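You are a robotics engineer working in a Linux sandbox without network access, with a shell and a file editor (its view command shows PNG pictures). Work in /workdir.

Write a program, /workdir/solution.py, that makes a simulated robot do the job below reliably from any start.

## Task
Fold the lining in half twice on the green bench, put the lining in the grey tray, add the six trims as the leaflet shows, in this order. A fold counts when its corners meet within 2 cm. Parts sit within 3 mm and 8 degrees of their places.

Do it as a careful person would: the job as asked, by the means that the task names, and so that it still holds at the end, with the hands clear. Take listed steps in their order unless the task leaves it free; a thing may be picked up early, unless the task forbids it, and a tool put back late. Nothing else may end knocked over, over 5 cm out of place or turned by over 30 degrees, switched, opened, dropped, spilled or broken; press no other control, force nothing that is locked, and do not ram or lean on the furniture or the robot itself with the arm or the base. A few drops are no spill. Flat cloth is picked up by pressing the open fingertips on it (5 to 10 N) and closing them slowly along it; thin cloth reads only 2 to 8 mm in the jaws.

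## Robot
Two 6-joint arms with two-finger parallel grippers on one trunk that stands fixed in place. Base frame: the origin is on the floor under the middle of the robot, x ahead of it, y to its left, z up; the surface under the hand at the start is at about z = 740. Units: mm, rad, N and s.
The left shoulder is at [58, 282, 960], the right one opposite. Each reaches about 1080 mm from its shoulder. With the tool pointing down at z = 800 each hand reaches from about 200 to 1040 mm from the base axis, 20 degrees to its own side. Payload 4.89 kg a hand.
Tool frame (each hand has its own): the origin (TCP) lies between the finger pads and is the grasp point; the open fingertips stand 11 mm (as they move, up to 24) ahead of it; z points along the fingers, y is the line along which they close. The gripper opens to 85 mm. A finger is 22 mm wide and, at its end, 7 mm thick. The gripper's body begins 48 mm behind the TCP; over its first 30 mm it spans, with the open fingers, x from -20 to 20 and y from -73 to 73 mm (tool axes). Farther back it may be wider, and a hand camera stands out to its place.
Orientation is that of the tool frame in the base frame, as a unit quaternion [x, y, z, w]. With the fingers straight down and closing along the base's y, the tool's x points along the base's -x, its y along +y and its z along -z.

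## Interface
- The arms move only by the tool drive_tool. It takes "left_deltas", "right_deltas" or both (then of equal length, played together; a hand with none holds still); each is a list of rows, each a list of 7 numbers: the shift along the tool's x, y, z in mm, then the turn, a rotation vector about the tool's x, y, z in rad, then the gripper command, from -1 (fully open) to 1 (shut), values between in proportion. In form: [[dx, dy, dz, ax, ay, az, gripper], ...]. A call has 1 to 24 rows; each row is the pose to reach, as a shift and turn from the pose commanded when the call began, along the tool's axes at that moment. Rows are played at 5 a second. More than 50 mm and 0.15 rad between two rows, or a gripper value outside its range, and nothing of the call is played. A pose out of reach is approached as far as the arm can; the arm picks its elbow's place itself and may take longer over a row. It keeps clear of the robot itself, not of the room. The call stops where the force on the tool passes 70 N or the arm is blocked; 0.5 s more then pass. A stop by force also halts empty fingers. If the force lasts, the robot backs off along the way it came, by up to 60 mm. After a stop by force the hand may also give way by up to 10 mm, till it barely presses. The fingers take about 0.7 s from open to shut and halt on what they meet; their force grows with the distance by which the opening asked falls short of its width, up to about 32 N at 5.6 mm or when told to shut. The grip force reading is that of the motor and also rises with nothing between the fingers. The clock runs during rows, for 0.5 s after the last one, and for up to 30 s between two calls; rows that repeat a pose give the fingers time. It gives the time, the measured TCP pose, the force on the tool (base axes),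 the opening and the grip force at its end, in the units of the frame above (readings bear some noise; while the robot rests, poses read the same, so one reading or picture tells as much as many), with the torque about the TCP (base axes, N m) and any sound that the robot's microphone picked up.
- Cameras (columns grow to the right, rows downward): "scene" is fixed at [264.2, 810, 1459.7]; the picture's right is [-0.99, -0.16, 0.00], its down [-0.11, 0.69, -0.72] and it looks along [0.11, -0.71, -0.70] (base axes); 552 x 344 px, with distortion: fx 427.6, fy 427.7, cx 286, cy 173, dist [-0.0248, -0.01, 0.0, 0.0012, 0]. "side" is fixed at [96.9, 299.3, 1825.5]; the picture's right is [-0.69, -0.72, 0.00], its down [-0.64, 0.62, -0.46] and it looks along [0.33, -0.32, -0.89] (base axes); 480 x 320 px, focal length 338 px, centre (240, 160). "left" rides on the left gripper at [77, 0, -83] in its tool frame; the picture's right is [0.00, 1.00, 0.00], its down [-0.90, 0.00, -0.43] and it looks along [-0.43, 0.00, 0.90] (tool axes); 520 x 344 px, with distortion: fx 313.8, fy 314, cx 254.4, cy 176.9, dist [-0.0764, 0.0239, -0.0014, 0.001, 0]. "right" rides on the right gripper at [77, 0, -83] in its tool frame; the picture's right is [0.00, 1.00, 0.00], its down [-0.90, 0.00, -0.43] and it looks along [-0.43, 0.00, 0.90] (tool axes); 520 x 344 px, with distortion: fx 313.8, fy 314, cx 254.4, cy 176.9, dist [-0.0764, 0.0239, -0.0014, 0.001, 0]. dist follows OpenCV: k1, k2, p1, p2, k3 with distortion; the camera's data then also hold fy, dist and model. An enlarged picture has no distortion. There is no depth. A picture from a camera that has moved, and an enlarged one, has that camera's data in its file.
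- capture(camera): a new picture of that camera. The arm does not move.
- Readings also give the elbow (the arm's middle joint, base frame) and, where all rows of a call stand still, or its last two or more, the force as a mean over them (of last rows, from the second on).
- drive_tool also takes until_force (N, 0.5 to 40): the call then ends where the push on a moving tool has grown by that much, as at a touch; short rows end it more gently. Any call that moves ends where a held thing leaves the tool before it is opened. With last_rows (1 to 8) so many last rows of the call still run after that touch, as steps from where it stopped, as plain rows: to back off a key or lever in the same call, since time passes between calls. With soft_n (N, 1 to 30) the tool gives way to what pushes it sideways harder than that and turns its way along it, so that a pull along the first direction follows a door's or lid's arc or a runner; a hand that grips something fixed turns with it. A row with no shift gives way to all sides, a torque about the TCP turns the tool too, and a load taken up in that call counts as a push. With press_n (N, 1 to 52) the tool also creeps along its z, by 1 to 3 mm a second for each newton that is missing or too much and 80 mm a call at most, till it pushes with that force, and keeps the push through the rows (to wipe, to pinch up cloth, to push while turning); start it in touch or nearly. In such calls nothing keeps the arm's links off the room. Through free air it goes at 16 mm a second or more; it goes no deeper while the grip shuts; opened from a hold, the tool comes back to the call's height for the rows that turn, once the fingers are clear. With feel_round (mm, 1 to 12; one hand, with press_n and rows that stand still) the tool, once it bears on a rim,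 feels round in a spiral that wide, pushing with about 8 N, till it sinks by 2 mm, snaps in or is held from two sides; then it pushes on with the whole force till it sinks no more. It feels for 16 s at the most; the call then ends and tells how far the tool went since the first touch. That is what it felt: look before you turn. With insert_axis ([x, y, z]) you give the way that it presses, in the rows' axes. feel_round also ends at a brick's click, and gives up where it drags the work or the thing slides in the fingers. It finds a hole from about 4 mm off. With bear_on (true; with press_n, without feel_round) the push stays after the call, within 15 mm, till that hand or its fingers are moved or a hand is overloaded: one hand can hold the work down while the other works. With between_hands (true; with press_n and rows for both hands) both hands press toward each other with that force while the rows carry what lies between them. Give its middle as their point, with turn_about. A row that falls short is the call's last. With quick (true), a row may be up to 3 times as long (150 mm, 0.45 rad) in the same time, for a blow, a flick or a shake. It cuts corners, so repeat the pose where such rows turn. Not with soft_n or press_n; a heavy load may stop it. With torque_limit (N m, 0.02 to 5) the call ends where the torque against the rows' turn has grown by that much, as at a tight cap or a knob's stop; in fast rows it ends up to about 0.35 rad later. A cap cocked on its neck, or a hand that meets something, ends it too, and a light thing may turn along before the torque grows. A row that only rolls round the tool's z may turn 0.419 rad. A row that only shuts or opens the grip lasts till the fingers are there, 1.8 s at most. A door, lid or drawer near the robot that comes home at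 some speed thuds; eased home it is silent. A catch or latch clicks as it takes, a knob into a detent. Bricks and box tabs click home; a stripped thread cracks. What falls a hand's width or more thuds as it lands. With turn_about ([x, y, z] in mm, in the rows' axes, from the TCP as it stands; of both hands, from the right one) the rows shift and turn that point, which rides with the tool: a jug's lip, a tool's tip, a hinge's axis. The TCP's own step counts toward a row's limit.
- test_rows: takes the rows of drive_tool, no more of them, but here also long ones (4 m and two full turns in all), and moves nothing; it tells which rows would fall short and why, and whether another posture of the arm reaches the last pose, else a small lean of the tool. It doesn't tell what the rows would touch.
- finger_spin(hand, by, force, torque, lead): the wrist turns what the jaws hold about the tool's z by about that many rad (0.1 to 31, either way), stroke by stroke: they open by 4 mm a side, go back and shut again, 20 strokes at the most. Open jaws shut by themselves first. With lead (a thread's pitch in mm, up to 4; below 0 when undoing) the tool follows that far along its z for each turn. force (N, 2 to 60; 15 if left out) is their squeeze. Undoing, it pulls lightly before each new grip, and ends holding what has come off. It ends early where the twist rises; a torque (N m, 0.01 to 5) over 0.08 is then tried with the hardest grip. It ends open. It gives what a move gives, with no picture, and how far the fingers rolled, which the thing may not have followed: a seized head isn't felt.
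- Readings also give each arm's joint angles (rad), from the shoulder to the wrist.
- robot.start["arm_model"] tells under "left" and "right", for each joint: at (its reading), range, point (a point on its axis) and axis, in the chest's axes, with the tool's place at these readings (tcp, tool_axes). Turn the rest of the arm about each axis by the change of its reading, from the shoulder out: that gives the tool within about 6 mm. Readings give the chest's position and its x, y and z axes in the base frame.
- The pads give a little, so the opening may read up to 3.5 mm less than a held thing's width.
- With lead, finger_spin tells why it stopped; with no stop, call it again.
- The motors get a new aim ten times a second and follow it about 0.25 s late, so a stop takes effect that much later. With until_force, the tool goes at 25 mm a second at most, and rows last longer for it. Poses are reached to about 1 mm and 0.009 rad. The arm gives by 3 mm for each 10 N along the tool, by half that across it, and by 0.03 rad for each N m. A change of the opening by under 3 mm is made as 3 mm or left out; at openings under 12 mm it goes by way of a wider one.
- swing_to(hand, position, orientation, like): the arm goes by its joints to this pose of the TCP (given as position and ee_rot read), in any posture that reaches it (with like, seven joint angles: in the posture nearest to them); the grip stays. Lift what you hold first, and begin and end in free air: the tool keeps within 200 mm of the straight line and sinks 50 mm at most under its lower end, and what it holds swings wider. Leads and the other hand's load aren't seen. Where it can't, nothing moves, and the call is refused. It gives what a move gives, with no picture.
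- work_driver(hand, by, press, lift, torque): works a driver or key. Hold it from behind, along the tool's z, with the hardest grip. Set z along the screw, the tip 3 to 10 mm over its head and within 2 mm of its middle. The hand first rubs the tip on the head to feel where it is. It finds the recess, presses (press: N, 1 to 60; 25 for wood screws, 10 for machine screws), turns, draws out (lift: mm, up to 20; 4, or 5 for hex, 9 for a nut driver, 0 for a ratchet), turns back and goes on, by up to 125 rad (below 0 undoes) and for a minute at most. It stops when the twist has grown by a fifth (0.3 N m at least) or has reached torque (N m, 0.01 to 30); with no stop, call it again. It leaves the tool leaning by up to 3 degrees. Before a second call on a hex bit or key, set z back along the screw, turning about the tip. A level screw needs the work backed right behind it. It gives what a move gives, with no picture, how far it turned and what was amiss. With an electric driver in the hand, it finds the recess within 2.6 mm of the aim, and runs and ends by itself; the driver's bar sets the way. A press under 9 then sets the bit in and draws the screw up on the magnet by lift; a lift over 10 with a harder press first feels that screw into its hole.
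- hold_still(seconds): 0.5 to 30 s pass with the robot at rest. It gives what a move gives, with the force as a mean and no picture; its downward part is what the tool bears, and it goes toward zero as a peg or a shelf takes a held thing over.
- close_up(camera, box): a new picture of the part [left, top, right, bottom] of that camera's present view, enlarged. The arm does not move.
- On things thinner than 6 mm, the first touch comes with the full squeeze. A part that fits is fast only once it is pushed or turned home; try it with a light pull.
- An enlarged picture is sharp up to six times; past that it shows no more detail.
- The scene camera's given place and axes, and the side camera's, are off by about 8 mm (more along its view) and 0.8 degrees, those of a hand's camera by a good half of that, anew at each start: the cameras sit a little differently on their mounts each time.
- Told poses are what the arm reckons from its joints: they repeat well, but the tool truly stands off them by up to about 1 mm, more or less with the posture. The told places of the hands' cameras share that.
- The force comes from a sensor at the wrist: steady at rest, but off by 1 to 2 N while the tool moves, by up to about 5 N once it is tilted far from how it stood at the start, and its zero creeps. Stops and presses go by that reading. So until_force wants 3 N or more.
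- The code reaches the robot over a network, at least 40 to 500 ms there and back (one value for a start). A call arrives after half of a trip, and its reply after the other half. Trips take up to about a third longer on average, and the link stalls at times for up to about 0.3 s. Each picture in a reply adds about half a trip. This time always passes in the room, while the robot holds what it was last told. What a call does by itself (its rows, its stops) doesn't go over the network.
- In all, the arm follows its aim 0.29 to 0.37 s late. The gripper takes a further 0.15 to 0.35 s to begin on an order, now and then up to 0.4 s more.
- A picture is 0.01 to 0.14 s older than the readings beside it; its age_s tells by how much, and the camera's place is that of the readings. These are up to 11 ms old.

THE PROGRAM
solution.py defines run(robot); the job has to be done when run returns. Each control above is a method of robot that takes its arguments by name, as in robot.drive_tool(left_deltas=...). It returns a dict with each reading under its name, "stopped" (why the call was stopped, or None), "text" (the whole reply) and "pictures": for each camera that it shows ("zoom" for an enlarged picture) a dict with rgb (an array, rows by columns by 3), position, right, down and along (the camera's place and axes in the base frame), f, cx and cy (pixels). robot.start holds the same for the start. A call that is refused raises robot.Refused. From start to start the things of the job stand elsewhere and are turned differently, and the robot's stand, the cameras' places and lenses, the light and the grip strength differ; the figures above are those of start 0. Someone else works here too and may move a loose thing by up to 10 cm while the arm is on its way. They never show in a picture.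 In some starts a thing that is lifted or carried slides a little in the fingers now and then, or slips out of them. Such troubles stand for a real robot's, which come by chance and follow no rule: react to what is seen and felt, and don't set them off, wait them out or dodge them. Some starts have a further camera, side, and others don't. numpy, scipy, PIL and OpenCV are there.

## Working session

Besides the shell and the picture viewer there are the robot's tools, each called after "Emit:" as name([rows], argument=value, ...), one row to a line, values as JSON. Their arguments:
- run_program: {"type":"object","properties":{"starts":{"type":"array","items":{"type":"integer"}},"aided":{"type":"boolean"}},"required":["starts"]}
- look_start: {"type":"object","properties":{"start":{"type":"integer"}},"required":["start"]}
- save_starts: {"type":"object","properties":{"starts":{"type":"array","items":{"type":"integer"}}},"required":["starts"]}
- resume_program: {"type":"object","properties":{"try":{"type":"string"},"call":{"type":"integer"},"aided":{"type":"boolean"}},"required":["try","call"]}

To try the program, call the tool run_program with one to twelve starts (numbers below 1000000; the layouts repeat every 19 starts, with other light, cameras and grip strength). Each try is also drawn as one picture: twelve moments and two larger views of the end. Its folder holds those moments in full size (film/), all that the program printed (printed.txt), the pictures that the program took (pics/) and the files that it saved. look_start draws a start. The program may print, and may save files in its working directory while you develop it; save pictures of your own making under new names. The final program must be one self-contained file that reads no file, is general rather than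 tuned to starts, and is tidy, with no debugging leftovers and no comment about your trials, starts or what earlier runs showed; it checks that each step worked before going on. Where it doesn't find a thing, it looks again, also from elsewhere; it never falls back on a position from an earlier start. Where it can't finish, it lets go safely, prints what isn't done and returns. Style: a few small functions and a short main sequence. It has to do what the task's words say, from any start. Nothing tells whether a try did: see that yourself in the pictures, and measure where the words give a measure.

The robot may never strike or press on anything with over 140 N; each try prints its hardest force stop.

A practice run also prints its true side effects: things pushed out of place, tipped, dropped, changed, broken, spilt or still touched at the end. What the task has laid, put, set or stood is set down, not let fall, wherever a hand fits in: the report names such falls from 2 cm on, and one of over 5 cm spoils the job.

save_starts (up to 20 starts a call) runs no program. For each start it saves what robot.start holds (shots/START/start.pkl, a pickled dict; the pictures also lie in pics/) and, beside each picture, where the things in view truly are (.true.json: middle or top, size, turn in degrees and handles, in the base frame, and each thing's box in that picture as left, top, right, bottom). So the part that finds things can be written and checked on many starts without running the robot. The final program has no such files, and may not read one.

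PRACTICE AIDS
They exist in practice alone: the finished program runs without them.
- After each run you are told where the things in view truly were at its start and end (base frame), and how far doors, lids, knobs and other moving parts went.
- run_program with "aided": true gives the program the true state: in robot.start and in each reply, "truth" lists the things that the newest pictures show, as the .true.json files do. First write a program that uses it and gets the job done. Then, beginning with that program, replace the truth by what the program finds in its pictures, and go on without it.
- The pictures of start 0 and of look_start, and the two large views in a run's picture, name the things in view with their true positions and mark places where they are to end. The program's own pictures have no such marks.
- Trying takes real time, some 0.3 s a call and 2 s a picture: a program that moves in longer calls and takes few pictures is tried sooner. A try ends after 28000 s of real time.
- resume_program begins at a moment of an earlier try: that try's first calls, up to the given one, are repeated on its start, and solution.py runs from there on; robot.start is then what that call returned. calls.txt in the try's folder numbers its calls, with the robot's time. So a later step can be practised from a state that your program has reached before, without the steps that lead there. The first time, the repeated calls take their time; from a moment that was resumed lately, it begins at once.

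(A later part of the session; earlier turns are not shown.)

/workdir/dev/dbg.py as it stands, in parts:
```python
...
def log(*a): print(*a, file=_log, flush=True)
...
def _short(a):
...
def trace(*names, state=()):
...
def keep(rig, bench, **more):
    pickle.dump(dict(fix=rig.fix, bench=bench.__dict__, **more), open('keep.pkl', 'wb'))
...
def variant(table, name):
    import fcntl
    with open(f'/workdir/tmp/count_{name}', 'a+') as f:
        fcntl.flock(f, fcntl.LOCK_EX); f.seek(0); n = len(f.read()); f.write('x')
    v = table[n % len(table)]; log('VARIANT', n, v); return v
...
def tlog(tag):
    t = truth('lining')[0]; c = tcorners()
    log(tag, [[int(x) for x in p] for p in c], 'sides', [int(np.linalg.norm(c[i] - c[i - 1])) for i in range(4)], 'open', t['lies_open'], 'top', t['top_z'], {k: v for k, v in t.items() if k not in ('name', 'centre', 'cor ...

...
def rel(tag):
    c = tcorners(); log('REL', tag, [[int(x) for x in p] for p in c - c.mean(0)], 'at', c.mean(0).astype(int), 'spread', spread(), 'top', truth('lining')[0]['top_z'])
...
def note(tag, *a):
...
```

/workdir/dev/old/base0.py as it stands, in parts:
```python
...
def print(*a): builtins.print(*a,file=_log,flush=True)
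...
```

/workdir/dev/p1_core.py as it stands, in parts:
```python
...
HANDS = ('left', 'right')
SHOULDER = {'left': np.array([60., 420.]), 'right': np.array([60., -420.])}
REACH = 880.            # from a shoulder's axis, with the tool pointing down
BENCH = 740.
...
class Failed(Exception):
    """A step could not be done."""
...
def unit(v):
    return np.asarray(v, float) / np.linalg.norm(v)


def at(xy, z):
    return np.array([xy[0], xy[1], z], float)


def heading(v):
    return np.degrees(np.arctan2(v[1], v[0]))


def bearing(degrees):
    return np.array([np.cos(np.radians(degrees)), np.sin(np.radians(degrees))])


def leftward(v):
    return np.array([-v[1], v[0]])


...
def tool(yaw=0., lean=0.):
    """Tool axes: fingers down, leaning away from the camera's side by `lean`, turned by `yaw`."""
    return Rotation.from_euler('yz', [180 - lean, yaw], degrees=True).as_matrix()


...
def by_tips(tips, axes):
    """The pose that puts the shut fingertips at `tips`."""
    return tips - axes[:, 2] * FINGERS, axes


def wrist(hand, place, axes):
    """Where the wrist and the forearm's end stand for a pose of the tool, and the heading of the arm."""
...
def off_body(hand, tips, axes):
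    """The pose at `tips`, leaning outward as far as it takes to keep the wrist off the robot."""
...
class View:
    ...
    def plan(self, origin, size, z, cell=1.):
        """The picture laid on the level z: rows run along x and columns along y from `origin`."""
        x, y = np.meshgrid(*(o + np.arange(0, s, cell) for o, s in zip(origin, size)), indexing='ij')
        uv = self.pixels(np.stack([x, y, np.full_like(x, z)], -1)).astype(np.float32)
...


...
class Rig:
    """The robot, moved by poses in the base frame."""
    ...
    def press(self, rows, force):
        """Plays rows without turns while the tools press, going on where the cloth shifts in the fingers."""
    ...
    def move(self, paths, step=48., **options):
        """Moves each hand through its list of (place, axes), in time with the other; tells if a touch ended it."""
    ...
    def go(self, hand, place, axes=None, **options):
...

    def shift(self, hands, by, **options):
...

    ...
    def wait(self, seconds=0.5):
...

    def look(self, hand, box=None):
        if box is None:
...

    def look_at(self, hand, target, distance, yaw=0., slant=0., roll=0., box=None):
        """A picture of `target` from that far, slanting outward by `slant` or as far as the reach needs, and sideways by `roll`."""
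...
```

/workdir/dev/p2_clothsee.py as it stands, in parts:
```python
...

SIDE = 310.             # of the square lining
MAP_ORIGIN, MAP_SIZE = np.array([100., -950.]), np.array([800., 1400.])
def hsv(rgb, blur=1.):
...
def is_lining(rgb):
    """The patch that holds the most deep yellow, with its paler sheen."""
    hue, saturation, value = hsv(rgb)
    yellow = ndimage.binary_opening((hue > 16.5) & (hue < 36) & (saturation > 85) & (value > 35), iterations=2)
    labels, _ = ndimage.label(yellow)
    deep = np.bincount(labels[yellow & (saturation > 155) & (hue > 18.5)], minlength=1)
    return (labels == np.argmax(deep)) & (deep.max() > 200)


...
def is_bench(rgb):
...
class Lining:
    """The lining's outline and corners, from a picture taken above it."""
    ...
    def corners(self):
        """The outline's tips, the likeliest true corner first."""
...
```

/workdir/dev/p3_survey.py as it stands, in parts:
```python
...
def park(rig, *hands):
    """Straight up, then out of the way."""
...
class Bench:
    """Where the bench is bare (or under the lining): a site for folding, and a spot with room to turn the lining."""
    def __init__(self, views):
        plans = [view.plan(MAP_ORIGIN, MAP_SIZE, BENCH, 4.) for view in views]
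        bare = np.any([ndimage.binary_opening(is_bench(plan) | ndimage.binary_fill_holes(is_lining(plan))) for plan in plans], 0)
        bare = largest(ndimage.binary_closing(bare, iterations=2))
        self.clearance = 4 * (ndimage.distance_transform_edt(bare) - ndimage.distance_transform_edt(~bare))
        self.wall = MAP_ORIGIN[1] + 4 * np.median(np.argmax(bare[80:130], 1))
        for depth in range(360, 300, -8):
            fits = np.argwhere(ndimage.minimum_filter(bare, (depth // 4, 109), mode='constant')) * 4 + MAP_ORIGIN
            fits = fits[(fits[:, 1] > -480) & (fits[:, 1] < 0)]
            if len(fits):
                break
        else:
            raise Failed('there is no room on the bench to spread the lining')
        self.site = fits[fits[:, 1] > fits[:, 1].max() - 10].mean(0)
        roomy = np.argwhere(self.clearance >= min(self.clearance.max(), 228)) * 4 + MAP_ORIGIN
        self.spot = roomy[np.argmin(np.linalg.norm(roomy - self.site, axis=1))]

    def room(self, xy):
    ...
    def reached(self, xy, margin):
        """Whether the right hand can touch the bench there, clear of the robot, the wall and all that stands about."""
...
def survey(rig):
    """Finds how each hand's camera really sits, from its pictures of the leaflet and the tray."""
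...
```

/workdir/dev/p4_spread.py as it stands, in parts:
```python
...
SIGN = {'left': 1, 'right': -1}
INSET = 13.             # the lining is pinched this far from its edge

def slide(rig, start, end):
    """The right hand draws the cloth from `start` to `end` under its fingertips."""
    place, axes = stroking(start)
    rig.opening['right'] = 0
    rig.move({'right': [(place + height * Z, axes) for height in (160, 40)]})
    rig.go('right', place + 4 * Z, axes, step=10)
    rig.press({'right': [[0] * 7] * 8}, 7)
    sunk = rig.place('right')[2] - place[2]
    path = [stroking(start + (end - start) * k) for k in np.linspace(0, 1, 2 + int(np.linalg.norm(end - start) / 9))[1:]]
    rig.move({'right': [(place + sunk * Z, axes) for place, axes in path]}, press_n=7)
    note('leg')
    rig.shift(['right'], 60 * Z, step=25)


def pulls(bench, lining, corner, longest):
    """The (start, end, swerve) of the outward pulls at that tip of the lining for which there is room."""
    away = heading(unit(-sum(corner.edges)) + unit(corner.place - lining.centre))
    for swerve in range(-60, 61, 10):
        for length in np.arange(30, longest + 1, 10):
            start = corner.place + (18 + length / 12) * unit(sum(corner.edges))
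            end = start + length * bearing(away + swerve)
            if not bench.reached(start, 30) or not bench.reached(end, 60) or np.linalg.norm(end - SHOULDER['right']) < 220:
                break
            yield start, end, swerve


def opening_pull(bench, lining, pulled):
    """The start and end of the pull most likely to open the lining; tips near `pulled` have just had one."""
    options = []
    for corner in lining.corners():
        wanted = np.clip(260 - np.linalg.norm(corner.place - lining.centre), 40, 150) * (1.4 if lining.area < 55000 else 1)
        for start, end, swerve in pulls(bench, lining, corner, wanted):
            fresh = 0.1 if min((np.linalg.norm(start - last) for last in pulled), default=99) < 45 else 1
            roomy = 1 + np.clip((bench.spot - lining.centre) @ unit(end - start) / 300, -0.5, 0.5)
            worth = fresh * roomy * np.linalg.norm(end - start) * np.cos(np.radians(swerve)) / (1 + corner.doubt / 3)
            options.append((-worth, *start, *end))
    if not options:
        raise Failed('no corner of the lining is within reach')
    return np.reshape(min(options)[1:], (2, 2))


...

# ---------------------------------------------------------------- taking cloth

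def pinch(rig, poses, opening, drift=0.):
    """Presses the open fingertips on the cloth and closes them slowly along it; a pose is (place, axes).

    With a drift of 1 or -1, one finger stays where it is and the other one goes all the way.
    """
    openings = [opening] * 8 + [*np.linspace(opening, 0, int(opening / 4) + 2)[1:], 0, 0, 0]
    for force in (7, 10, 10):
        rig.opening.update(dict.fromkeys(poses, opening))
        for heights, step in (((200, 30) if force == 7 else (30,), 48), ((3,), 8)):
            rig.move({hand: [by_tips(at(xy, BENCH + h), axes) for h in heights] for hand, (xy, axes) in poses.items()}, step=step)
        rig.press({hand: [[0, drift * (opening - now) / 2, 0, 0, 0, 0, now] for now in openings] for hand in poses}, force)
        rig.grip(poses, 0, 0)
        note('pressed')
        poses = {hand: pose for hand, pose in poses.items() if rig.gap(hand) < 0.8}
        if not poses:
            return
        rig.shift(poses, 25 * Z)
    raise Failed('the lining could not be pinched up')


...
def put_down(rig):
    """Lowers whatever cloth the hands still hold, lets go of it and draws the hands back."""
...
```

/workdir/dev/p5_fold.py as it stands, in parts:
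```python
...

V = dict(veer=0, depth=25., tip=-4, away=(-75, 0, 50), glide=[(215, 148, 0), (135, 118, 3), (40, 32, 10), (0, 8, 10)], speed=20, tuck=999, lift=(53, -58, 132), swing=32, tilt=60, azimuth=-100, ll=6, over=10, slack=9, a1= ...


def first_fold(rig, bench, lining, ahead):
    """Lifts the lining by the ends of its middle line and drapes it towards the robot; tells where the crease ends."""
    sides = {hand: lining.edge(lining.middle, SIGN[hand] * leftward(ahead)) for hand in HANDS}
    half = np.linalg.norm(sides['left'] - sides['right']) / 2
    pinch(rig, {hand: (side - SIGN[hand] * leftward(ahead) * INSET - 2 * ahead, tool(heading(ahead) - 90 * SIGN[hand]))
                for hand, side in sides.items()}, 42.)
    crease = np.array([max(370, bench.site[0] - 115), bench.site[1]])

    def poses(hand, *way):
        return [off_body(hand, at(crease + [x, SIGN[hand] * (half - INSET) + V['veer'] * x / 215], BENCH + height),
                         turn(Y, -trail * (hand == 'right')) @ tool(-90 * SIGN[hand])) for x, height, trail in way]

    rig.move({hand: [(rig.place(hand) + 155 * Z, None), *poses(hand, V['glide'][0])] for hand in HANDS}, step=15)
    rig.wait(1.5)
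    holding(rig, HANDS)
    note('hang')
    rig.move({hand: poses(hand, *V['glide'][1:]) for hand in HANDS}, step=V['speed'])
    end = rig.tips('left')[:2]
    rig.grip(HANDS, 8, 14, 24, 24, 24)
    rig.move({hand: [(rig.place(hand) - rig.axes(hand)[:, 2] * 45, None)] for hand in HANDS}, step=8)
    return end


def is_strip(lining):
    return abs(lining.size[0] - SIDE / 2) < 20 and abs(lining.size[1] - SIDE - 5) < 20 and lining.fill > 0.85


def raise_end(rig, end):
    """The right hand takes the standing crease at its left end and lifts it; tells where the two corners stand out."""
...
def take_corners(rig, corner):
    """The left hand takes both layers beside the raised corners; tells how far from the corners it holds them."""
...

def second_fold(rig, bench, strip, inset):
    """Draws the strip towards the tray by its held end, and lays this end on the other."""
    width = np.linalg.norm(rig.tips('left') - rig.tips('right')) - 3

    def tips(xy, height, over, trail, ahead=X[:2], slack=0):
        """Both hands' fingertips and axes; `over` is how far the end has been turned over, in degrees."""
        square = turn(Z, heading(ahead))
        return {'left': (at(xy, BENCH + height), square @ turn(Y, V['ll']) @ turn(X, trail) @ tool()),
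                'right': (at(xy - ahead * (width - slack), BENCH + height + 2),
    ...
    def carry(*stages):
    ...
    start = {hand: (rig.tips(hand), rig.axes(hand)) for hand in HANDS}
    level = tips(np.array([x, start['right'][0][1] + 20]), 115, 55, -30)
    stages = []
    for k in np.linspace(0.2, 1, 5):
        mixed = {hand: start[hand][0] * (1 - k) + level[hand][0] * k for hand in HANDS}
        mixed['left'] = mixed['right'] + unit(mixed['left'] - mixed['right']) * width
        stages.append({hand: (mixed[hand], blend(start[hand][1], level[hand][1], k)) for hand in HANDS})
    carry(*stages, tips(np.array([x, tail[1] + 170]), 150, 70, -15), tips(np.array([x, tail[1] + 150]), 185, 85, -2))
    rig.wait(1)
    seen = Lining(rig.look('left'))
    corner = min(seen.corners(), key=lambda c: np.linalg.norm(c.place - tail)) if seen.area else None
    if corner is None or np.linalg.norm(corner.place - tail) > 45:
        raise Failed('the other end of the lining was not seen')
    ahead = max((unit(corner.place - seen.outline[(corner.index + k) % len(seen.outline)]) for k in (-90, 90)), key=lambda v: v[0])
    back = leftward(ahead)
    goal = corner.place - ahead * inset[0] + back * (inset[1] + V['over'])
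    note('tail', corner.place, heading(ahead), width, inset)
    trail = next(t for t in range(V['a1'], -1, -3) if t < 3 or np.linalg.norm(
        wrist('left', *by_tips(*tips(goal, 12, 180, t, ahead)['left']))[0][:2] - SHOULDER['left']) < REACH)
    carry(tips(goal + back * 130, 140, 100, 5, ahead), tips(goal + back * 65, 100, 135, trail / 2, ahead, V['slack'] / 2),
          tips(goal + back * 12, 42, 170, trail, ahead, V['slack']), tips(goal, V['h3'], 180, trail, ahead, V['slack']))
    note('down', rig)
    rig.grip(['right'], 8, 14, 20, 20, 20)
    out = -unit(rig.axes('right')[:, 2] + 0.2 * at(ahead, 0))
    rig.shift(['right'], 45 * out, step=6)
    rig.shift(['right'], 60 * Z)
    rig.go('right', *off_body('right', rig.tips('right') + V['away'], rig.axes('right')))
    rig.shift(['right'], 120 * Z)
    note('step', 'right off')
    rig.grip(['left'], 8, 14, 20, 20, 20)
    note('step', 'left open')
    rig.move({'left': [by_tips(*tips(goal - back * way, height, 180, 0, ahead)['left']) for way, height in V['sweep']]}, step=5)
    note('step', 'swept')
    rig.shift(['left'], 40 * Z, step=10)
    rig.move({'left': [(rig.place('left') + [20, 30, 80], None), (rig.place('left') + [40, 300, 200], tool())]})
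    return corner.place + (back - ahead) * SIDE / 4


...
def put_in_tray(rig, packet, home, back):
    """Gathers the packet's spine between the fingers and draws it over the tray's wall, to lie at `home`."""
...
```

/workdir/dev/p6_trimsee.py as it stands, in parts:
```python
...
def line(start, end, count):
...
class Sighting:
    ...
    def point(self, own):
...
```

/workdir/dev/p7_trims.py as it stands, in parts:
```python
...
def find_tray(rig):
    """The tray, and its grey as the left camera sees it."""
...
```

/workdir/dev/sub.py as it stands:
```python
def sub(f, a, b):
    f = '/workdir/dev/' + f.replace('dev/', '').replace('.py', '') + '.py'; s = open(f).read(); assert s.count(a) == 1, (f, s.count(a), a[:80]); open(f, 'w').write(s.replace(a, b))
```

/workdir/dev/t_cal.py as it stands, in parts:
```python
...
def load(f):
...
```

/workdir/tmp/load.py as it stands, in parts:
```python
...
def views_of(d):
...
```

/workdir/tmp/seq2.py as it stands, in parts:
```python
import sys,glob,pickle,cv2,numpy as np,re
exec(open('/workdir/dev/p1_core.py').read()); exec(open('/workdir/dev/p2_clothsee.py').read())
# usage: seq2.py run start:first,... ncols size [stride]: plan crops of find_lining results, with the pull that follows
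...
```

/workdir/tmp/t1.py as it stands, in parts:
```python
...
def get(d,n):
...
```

View /workdir/tmp/a.png

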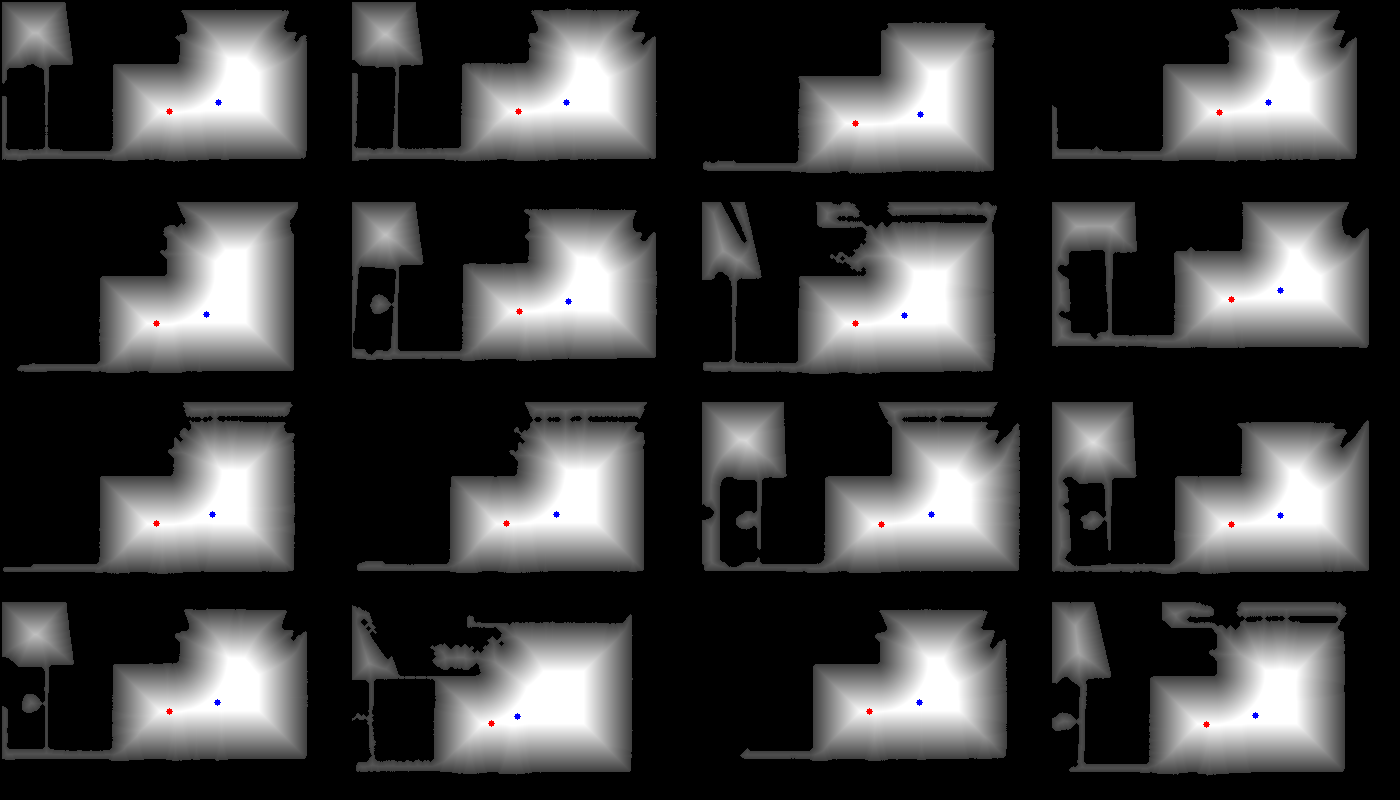

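```bash
cd /workdir; cat > tmp/t4.py <<'E'
exec(open('/workdir/tmp/load.py').read())
for d in ['064_start484','064_start481','064_start486','057_start397','064_start475']:
    vs=views_of(d)[:14]
    for i in (0,3,6,9,12):
        p=vs[i].plan(MAP_ORIGIN,MAP_SIZE,BENCH,4.); h,s,v=hsv(p); m=is_bench(p)
        print(d[-3:],i,np.percentile(h[m],[1,10,50,90,99]),np.percentile(s[m],[1,10,50,90,99]),np.percentile(v[m],[1,10,50,90,99]))
E
python3 tmp/t4.py
```

```text
484 0 [66. 78. 80. 84. 99.] [37. 54. 84. 89. 93.] [ 28.  71.  92. 104. 125.]
484 3 [79. 79. 80. 98. 99.] [ 36.   40.   85.   90.  131.9] [ 27.   77.   96.  108.  174.9]
484 6 [60. 75. 78. 79. 90.] [40. 66. 74. 78. 83.] [ 28.  69.  85. 100. 112.]
484 9 [76. 77. 78. 79. 99.] [ 41.  69.  76.  81. 134.] [ 24.  69.  80.  87. 126.]
484 12 [68. 74. 77. 79. 99.] [ 46.  68.  74.  80. 157.] [29.  61.  77.  90.5 99. ]
481 0 [54. 71. 74. 76. 85.] [40. 61. 69. 74. 78.] [ 29.  78.  96. 107. 116.]
481 3 [71. 73. 74. 76. 97.] [39. 62. 70. 75. 83.] [ 28.  88. 105. 110. 157.]
481 6 [53. 67. 70. 71. 97.] [ 40.  61.  69.  74. 116.] [ 36.  90. 103. 118. 148.]
481 9 [64. 69. 70. 71. 99.] [ 40.  64.  71.  75. 204.] [ 26.  82.  98. 107. 135.]
481 12 [57. 67. 70. 98. 99.] [ 43.  64.  69. 138. 246.] [ 44.  81.  96. 125. 190.]
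486 0 [53. 71. 73. 75. 98.] [ 38.   62.5  74.   78.  150. ] [ 32.  91. 113. 130. 162.]
486 3 [70. 72. 73. 76. 99.] [ 40.  69.  75.  82. 253.] [ 29.  87. 103. 123. 154.]
486 6 [60. 73. 75. 77. 98.] [ 41.  66.  75.  79. 148.] [ 33.  95. 114. 133. 156.]
486 9 [73. 75. 75. 77. 99.] [ 41.  70.  76.  82. 252.] [ 29.  98. 113. 123. 172.]
486 12 [65. 73. 75. 99. 99.] [ 43.  70.  76. 209. 249.] [ 39.  88. 108. 130. 215.]
397 0 [60. 74. 75. 77. 82.] [42. 59. 66. 70. 74.] [26. 68. 81. 91. 97.]
397 3 [72. 74. 76. 77. 97.] [45. 60. 66. 71. 85.] [ 26.  74.  87.  96. 135.]
397 6 [66. 77. 79. 81. 96.] [40. 66. 74. 78. 82.] [ 30.  66.  80.  96. 104.]
397 9 [77. 78. 79. 80. 98.] [ 40.  68.  75.  80. 102.] [ 23.  65.  77.  91. 124.]
397 12 [71. 77. 79. 80. 92.] [ 53.  69.  74.  79. 104.] [ 31.  67.  78.  95. 105.]
475 0 [51. 62. 66. 68. 98.] [ 40.  55.  61.  66. 152.] [ 31.   69.   91.  108.  141.3]
475 3 [53. 63. 66. 91. 99.] [ 39.  56.  62.  77. 249.] [ 27.   73.6  85.  104.  144. ]
475 6 [49. 60. 64. 67. 96.] [ 41.  56.  62.  66. 115.] [ 28.  76.  94. 113. 128.]
475 9 [49. 62. 64. 97. 99.] [ 42.  56.  63. 206. 247.] [ 27.  76.  92. 109. 136.]
475 12 [51. 60. 64. 98. 99.] [ 52.  58.  63. 215. 241.] [ 33.  69.  86. 113. 168.]
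```

```bash
cd /workdir; cat > tmp/ed.py <<'E'
from sub import sub
import re
sub('p2_clothsee','''    hue, saturation, value = hsv(rgb)
    return (hue > 45) & (hue < 100) & (saturation > 35) & (value > 15)
''','''    hue, saturation, value = hsv(rgb)
    green = (hue > 45) & (hue < 95) & (saturation > 45) & (value > 15)
    if not green.any():
        return green
    return (np.abs(hue - np.median(hue[green])) < 10) & (saturation > 0.65 * np.median(saturation[green])) & (value > 15)
''')
sub('p2_clothsee','SIDE = 310.  ','SIDE = 315.  ')
sub('p3_survey','''        bare = np.any([ndimage.binary_opening(is_bench(plan) | ndimage.binary_fill_holes(is_lining(plan))) for plan in plans], 0)
''','''        covered = [ndimage.binary_fill_holes(ndimage.binary_dilation(is_lining(plan), iterations=2)) for plan in plans]
        bare = np.any([ndimage.binary_opening(is_bench(plan)) for plan in plans] + covered, 0)
''')
s=open('dev/p4_spread.py').read()
a=s.index('def slide('); b=s.index('# ---------------------------------------------------------------- taking cloth')
new='''def slide(rig, start, end):
    """The right hand draws the cloth from `start` to `end` under its fingertips; briskly, as a long touch chatters."""
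    axes = max((off_body('right', at(xy, BENCH), tool())[1] for xy in (start, (start + end) / 2, end)), key=lambda a: a[2, 2])
    rig.opening['right'] = 0
    rig.move({'right': [by_tips(at(start, BENCH + height), axes) for height in (160, 40)]})
    rig.go('right', *by_tips(at(start, BENCH + 4 + 8 * abs(axes[2, 0])), axes), step=10)
    shares = [0] * 3 + [*np.linspace(0, 1, 2 + int(np.linalg.norm(end - start) / V['pace']))]
    shifts = [at((end - start) * share, 0) for share in shares] + [at(end - start, 40)]
    rig.press({'right': [[*shift @ axes, 0, 0, 0, 0] for shift in shifts]}, 7)
    rig.shift(['right'], 40 * Z)


def lengths(bench, start, way, longest):
    """The ends of the pulls from `start` along `way` for which there is room."""
    for length in np.arange(30, longest + 1, 10) if bench.reached(start, 30) else ():
        end = start + length * way
        if not bench.reached(end, 60) or bench.room(end + 40 * way)[0] < 5 or np.linalg.norm(end - SHOULDER['right']) < 220:
            break
        yield end


def opening_pull(bench, lining, pulled):
    """The start and end of the pull at a tip most likely to open the lining; tips near `pulled` have just had one."""
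    options = []
    for corner in lining.corners():
        wanted = np.clip(260 - np.linalg.norm(corner.place - lining.centre), 50, 150) * (1.4 if lining.area < 55000 else 1)
        start = corner.place + (18 + wanted / 12) * unit(sum(corner.edges))
        fresh = 0.1 if min((np.linalg.norm(start - last) for last in pulled), default=99) < 45 else 1
        for swerve in range(-60, 61, 10):
            way = bearing(heading(unit(-sum(corner.edges)) + unit(corner.place - lining.centre)) + swerve)
            roomy = 1 + np.clip((bench.spot - lining.centre) @ way / 300, -0.5, 0.5)
            worth = fresh * roomy * np.cos(np.radians(swerve)) / (1 + corner.doubt / 3)
            options += [(-worth * np.linalg.norm(end - start), *start, *end) for end in lengths(bench, start, way, wanted)]
    if not options:
        raise Failed('no corner of the lining is within reach')
    return np.reshape(min(options)[1:], (2, 2))


def awkwardness(bench, middle, ahead, easy=300):
    """By how much the ends of the lining's middle line lie beyond the hands' reach, or nearer to a shoulder than `easy`."""
    misses = [3 * (abs(heading(ahead)) - 50)]
    for hand in HANDS:
        xy = middle + SIGN[hand] * leftward(ahead) * (SIDE / 2 - INSET)
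        out = xy - SHOULDER[hand]
        misses += [300 - np.linalg.norm(out), (easy - np.linalg.norm(out)) / 8, np.linalg.norm(out) - 850,
                   255 - abs(leftward(unit(out)) @ xy), 70 - bench.room(xy)[0],
                   bench.wall + 85 - wrist(hand, at(xy, BENCH), tool())[1][1]]
    return np.maximum(misses, 0).sum()


def tows(bench, lining):
    """The (start, end, new middle, turn) of pulls near the open lining's edge; it follows like a trailer."""
    square = np.c_[lining.ahead, lining.across]
    for own in [np.roll([way * 0.86, share], k) for way in (1, -1) for share in np.linspace(-0.86, 0.86, 9) for k in (0, 1)]:
        start = lining.middle + square @ (own * lining.size / 2)
        radius = np.linalg.norm(start - lining.middle)
        if np.linalg.norm(lining.outline - start, axis=1).min() < 14 or not lining.mask[tuple((start - MAP_ORIGIN).astype(int))]:
            continue
        for skew in range(-48, 49, 6):
            way = heading(start - lining.middle) - skew
            for end in lengths(bench, start, bearing(way), 180) if ((lining.outline - start) @ bearing(way)).max() < 45 else ():
                fading = np.exp(-np.linalg.norm(end - start) * radius / (radius ** 2 + 122 ** 2))
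                rest = 2 * np.degrees(np.arctan(np.tan(np.radians(skew / 2)) * fading))
                yield start, end, end - radius * bearing(way + rest), rest - skew


def towing_pull(bench, lining, ways):
    """The pull that best brings the lining within reach for a fold in one of those ways; with none, also away from its tuck."""
    options = []
    for start, end, middle, turned in tows(bench, lining):
        rim = [middle + bearing(heading(lining.ahead) + turned + 45 * k) * SIDE / 2 * (1.41 if k % 2 else 1) for k in range(8)]
        cost = min(np.mean([awkwardness(bench, middle + off, bearing(heading(ahead) + turned + more), 460)
                            for off, more in (([12, 0], 4), ([-12, -12], -4))]) for ahead in ways or directions(lining))
        cost += 2 * np.maximum(12 - bench.room(rim), 0).sum() + np.linalg.norm(end - start) / 20 + abs(turned) / 10
        options.append((cost if ways else cost / 2 - (end - start) @ unit(lining.centre - lining.middle), *start, *end))
    return np.reshape(min(options)[1:], (2, 2)) if options else opening_pull(bench, lining, [])


def directions(lining):
    return [way * np.sign(way[0]) for way in (lining.ahead, lining.across + 1e-9)]


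def middle_line(lining, ahead):
    """The ends of the middle line across `ahead`, each measured from a flat corner; None if the lining is too rumpled."""
    square = np.c_[ahead, leftward(ahead)]
    outline = (lining.outline - lining.middle) @ square
    half, ends = np.ptp(outline, axis=0) / 2, {}
    sharp = [(corner.place - lining.middle) @ square for corner in lining.corners() if corner.doubt < 2.5]
    for hand in HANDS:
        marks = np.array([along for along, aside in sharp if SIGN[hand] * aside > half[1] - 14 and abs(along) > half[0] - 10])
        edge = outline[(np.abs(outline[:, 0]) < 50) & (SIGN[hand] * outline[:, 1] > 0), 1]
        if np.abs(2 * half - SIDE - 2).max() > 8 or not len(marks) or np.abs(edge).min() < half[1] - 12:
            return None
        along = np.average(marks - np.sign(marks) * (SIDE / 2 - 1.5), weights=np.exp((np.abs(marks) - SIDE / 2) / 6))
        ends[hand] = lining.edge(lining.middle + along * ahead, SIGN[hand] * leftward(ahead))
    return ends


def spread_out(rig, bench):
    """Pulls the lining flat and within reach, and tells the ends of its middle line. A tucked corner falls open in the fold."""
    lining, pulled, idle, towed = find_lining(rig, bench.spot), [], 0, 0
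    for _ in range(20):
        ways = [ahead for ahead in directions(lining) if middle_line(lining, ahead)]
        best = min(ways, key=lambda ahead: awkwardness(bench, lining.middle, ahead), default=None)
        if ways and awkwardness(bench, lining.middle, best) <= 4 * towed:
            return middle_line(lining, best)
        area, guess, towed = lining.area, lining.centre, towed + bool(ways)
        try:
            tow = ways or (idle % 2 and lining.area > 0.6 * SIDE ** 2)
            start, end = towing_pull(bench, lining, ways) if tow else opening_pull(bench, lining, pulled[-2:])
            slide(rig, start, end)
            pulled, guess = pulled + [end], guess + (end - start) / 2
        except Failed:
            put_down(rig)
        lining = find_lining(rig, guess)
        idle = 0 if lining.area > area + 2500 else idle + 1
    raise Failed('the lining could not be spread flat')


'''
open('dev/p4_spread.py','w').write(s[:a]+new+s[b:])
sub('p4_spread','[opening] * 8 +','[opening] * 6 +')
sub('p5_fold','''def first_fold(rig, bench, lining, ahead):''','''def first_fold(rig, bench, ends):''')
sub('p5_fold','''    sides = {hand: lining.edge(lining.middle, SIGN[hand] * leftward(ahead)) for hand in HANDS}
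    half = np.linalg.norm(sides['left'] - sides['right']) / 2
    pinch(rig, {hand: (side - SIGN[hand] * leftward(ahead) * INSET - 2 * ahead, tool(heading(ahead) - 90 * SIGN[hand]))
                for hand, side in sides.items()}, 42.)
''','''    across = ends['left'] - ends['right']
    half = np.linalg.norm(across) / 2
    pinch(rig, {hand: (end - SIGN[hand] * unit(across) * INSET, tool(heading(across) - 90 - 90 * SIGN[hand]))
                for hand, end in ends.items()}, 42.)
''')
sub('p5_fold','''    return abs(lining.size[0] - SIDE / 2) < 20 and abs(lining.size[1] - SIDE - 5) < 20 and lining.fill > 0.85''',
'''    return np.abs(lining.size - [SIDE / 2 + 3, SIDE + 4]).max() < 9 and lining.fill > 0.94''')
s=open('dev/p5_fold.py').read()
a=s.index("    rig.wait(1)\n    seen"); b=s.index("    note('down', rig)")
s=s[:a]+'''    corner, ahead = sight_tail(rig, tail)
    trail = next(t for t in range(V['a1'], -1, -3) if t < 3 or np.linalg.norm(
        wrist('left', *by_tips(*tips(corner - [inset[0], -inset[1]], 12, 180, t, ahead)['left']))[0][:2] - SHOULDER['left']) < REACH)
    for leg, stages in enumerate(([(130, 140, 100, 0.2, 0), (65, 100, 135, 0.5, 0.5), (35, 62, 155, 0.8, 1)],
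                                  [(12, 38, 172, 1, 1), (0, 12, 180, 1, 1)])):
        if leg:
            corner, ahead = sight_tail(rig, corner)
        back = leftward(ahead)
        goal = corner - ahead * (inset[0] + 5) + back * (inset[1] + V['over'])
        note('tail', corner, heading(ahead), width, inset, trail)
        carry(*[tips(goal + back * short, height, over, trail * share, ahead, 9 * slack) for short, height, over, share, slack in stages])
'''+s[b:]
s=s.replace("return corner.place + (back - ahead) * SIDE / 4","return corner + (back - ahead) * SIDE / 4")
s=s.replace('''def second_fold(''','''def sight_tail(rig, guess):
    """The outer corner of the strip's end that lies on the bench, and the direction of that end."""
    rig.wait()
    seen = Lining(rig.look('left'), BENCH + 3)
    corner = min(seen.corners(), key=lambda c: np.linalg.norm(c.place - guess)) if seen.area else None
    if corner is None or np.linalg.norm(corner.place - guess) > 45:
        raise Failed('the other end of the lining was not seen')
    edges = [unit(corner.place - seen.outline[(corner.index + k) % len(seen.outline)]) for k in (-70, 70)]
    return corner.place, max(edges, key=lambda edge: edge[0])


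def second_fold(''')
s=s.replace('''    rig.move({'left': [by_tips(*tips(goal - back * way, height, 180, 0, ahead)['left']) for way, height in V['sweep']]}, step=5)
''','''    rig.move({'left': [by_tips(*tips(goal - back * way, height, 180, trail * share, ahead)['left']) for way, height, share in V['sweep']]}, step=5)
''')
s=s.replace("veer=0,","pace=13, veer=28,").replace("over=10,","over=-1,").replace("sweep=((20, 10), (55, 7))","sweep=((20, 14, 0), (50, 14, 0))")
open('dev/p5_fold.py','w').write(s)
E
PYTHONPATH=dev python3 tmp/ed.py; python3 tmp/t3.py | awk '{print $1,$(NF-9),$(NF-8),$(NF-5),$(NF-4),$(NF-3),$(NF-1),$NF}' | tail -12
cat > dev/e54.py <<'E'
trace('find_lining', 'first_fold', 'raise_end', 'take_corners', 'second_fold', 'put_in_tray', 'survey', 'put_down', 'opening_pull', 'towing_pull', state=('pinch', 'slide'))
def run(robot):
    V.update(variant([dict(sweep=s) for s in (((20, 14, 0), (50, 14, 0)), ((22, 9, 0),), ((25, 20, 1), (45, 25, 0.5)))], 'e54'))
    rig = Rig(robot); bench = survey(rig); keep(rig, bench); log('site', bench.site, 'spot', bench.spot, 'wall', bench.wall)
    try:
        tray = find_tray(rig); park(rig, 'left')
        ends = spread_out(rig, bench); tlog('RESULT flat')
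        end = first_fold(rig, bench, ends)
        strip = find_lining(rig, end + [60, -140]); tlog('RESULT strip ' + str(is_strip(strip)) + str(strip.size))
        if not is_strip(strip): return
        middle = second_fold(rig, bench, strip, take_corners(rig, raise_end(rig, end)))
        packet = find_lining(rig, middle); rel('RESULT packet ' + _short(packet).split('[\'')[0]); tlog('RESULT packet')
        rig.look_at('right', at(packet.middle, BENCH), 280); park(rig, 'right')
        home = tray.point([-60, 0, 0])[:2]
        put_in_tray(rig, packet, home, tray.axes[:2, 1])
        packet = Lining(rig.look_at('left', at(home, BENCH), 300), 750); rel('RESULT tray ' + _short(packet).split('[\'')[0]); tlog('RESULT tray')
    except Failed as e:
        log('RESULT FAILED', e, st(rig)); rig.look('left'); rig.look('right')
    except Exception as e:
        import traceback; log('RESULT CRASH', traceback.format_exc()[-300:]); return
_fl = find_lining
def find_lining(rig, *a):
    if rig.state['clock'] > 520: raise RuntimeError('time')
    return _fl(rig, *a)
E
cat > tmp/t5.py <<'E'
exec(open('/workdir/tmp/t1.py').read().split("if __name__")[0])
import time
S=[s for s in pickle.load(open('tmp/states.pkl','rb')) if s[0][14:17]=='064' and s[0][-3:] in sys.argv[1].split(',') and s[2] in('spread','last')]
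for d,n,kind,a in S:
    b=Bench.__new__(Bench); b.__dict__.update(pickle.load(open(f'tmp/bench_{d[-3:]}.pkl','rb')))
    v,c=get(d,n); L=Lining(v); ways=[a for a in directions(L) if middle_line(L,a)]; t=time.time()
    s=f'{d[-3:]} {n} a{L.area/SIDE**2:.2f} {L.middle.round()} {[(round(heading(a)),round(awkwardness(b,L.middle,a))) for a in ways]}'
    if L.area>0.6*SIDE**2:
        st,en=towing_pull(b,L,ways); s+=f' tow {st.round()} {(en-st).round()}'+str([(m.round(),round(tt)) for p,q,m,tt in tows(b,L) if np.allclose(p,st) and np.allclose(q,en)][:1])
    print(s,round(time.time()-t,1))
E
python3 tmp/t5.py 475,482
```

```text
064_start475 [ -15.7 [ 444. -386.] -892.0 267
064_start476 [ -14.6 [ 492. -430.] -894.0 268
064_start477 [ -16. [ 440. -382.] -892.0 268
064_start478 [ -16.6 [ 536. -474.] -896.0 264
064_start479 [ -14.6 [ 440. -406.] -896.0 257
064_start480 [ -16. [ 444. -390.] -896.0 268
064_start481 [ -16.6 [ 444. -490.] -896.0 267
064_start482 [ -18.6 [ 440. -482.] -896.0 268
064_start483 [ -16.6 [ 488. -430.] -898.0 268
064_start484 [ -16. [ 440. -330.] -894.0 268
064_start485 [ -17.7 [ 492. -434.] -894.0 268
064_start486 [ -18.6 [ 440. -382.] -896.0 268
475 20 a0.39 [ 424. -330.] [] 0.0
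475 21 a0.77 [ 495. -425.] [] tow [ 415. -310.] [-52. 172.][(array([ 423., -264.]), -9)] 1.9
475 22 a0.78 [ 491. -426.] [] tow [ 441. -300.] [-48. 173.][(array([ 436., -255.]), -3)] 1.2
475 23 a0.82 [ 430. -416.] [] tow [ 566. -446.] [169.  17.][(array([ 596., -421.]), 9)] 1.3
475 24 a0.89 [ 459. -452.] [] tow [ 516. -311.] [ -6. 180.][(array([ 484., -281.]), 12)] 1.4
475 25 a0.88 [ 414. -480.] [] tow [ 513. -343.] [ 18. 179.][(array([ 471., -321.]), 15)] 1.6
475 26 a0.92 [ 439. -443.] [] tow [ 501. -303.] [  1. 180.][(array([ 470., -273.]), 12)] 1.4
475 27 a0.93 [ 426. -433.] [] tow [ 455. -295.] [ -0. 180.][(array([ 441., -255.]), 6)] 1.4
475 28 a0.92 [ 415. -440.] [] tow [ 480. -303.] [ 23. 179.][(array([ 461., -270.]), 9)] 1.4
475 29 a0.95 [ 541. -403.] [] tow [ 373. -437.] [ -96. -128.][(array([ 425., -480.]), 19)] 1.3
475 30 a0.97 [ 536. -405.] [(-26, 46), (64, 68)] tow [ 458. -254.] [-84.  32.][(array([ 481., -354.]), 12)] 2.2
475 31 a0.99 [ 523. -376.] [(-25, 39), (65, 72)] tow [ 371. -457.] [-17. -47.][(array([ 495., -405.]), 7)] 2.2
475 32 a0.98 [ 500. -399.] [(-14, 0), (76, 126)] tow [ 598. -564.] [29. -6.][(array([ 517., -414.]), 5)] 2.7
475 33 a0.98 [ 517. -411.] [(-8, 0), (82, 165)] tow [ 397. -532.] [ -2. -30.][(array([ 507., -433.]), 4)] 2.0
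482 21 a0.29 [ 366. -559.] [] 0.0
482 22 a0.73 [ 451. -616.] [] tow [ 485. -472.] [  3. 180.][(array([ 470., -439.]), 6)] 1.8
482 23 a0.89 [ 460. -553.] [] tow [ 574. -428.] [159.  16.][(array([ 585., -494.]), -19)] 2.2
482 24 a0.88 [ 455. -554.] [] tow [ 572. -433.] [167.  30.][(array([ 592., -485.]), -17)] 1.6
482 25 a0.90 [ 409. -585.] [] tow [ 537. -445.] [172.  54.][(array([ 550., -494.]), -14)] 1.4
482 26 a0.96 [ 545. -532.] [(-18, 123), (72, 234)] tow [ 437. -425.] [-118.   76.][(array([ 437., -446.]), 5)] 1.6
482 27 a0.98 [ 538. -524.] [(-17, 109), (73, 233)] tow [ 427. -419.] [-102.   62.][(array([ 444., -452.]), 5)] 2.5
482 28 a0.98 [ 529. -526.] [(-18, 108), (72, 229)] tow [ 422. -418.] [-100.   66.][(array([ 437., -451.]), 5)] 2.4
482 29 a0.98 [ 524. -519.] [(-16, 96), (74, 233)] tow [ 413. -415.] [-94.  57.][(array([ 437., -454.]), 4)] 3.3
482 30 a0.98 [ 516. -510.] [(-13, 79), (77, 239)] tow [ 400. -412.] [-79.  43.][(array([ 442., -460.]), 4)] 2.5
482 31 a0.99 [ 506. -498.] [(-11, 58), (79, 243)] tow [ 383. -406.] [-54.  25.][(array([ 455., -467.]), 3)] 2.8
482 32 a0.99 [ 497. -488.] [(-10, 43), (80, 238)] tow [ 369. -431.] [-57.  18.][(array([ 441., -466.]), 1)] 2.7
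482 33 a0.99 [ 486. -476.] [(-8, 26), (82, 235)] tow [ 356. -423.] [-30.   5.][(array([ 458., -468.]), 1)] 2.8
482 34 a0.98 [ 469. -455.] [(-9, 0), (81, 210)] tow [ 323. -501.] [-29.   6.][(array([ 442., -457.]), -3)] 2.9
```

```bash
cd /workdir; dev/mk e54
```

```text
checked 1479 lines DUPLICATES {'find_lining'}
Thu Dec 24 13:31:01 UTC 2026
```

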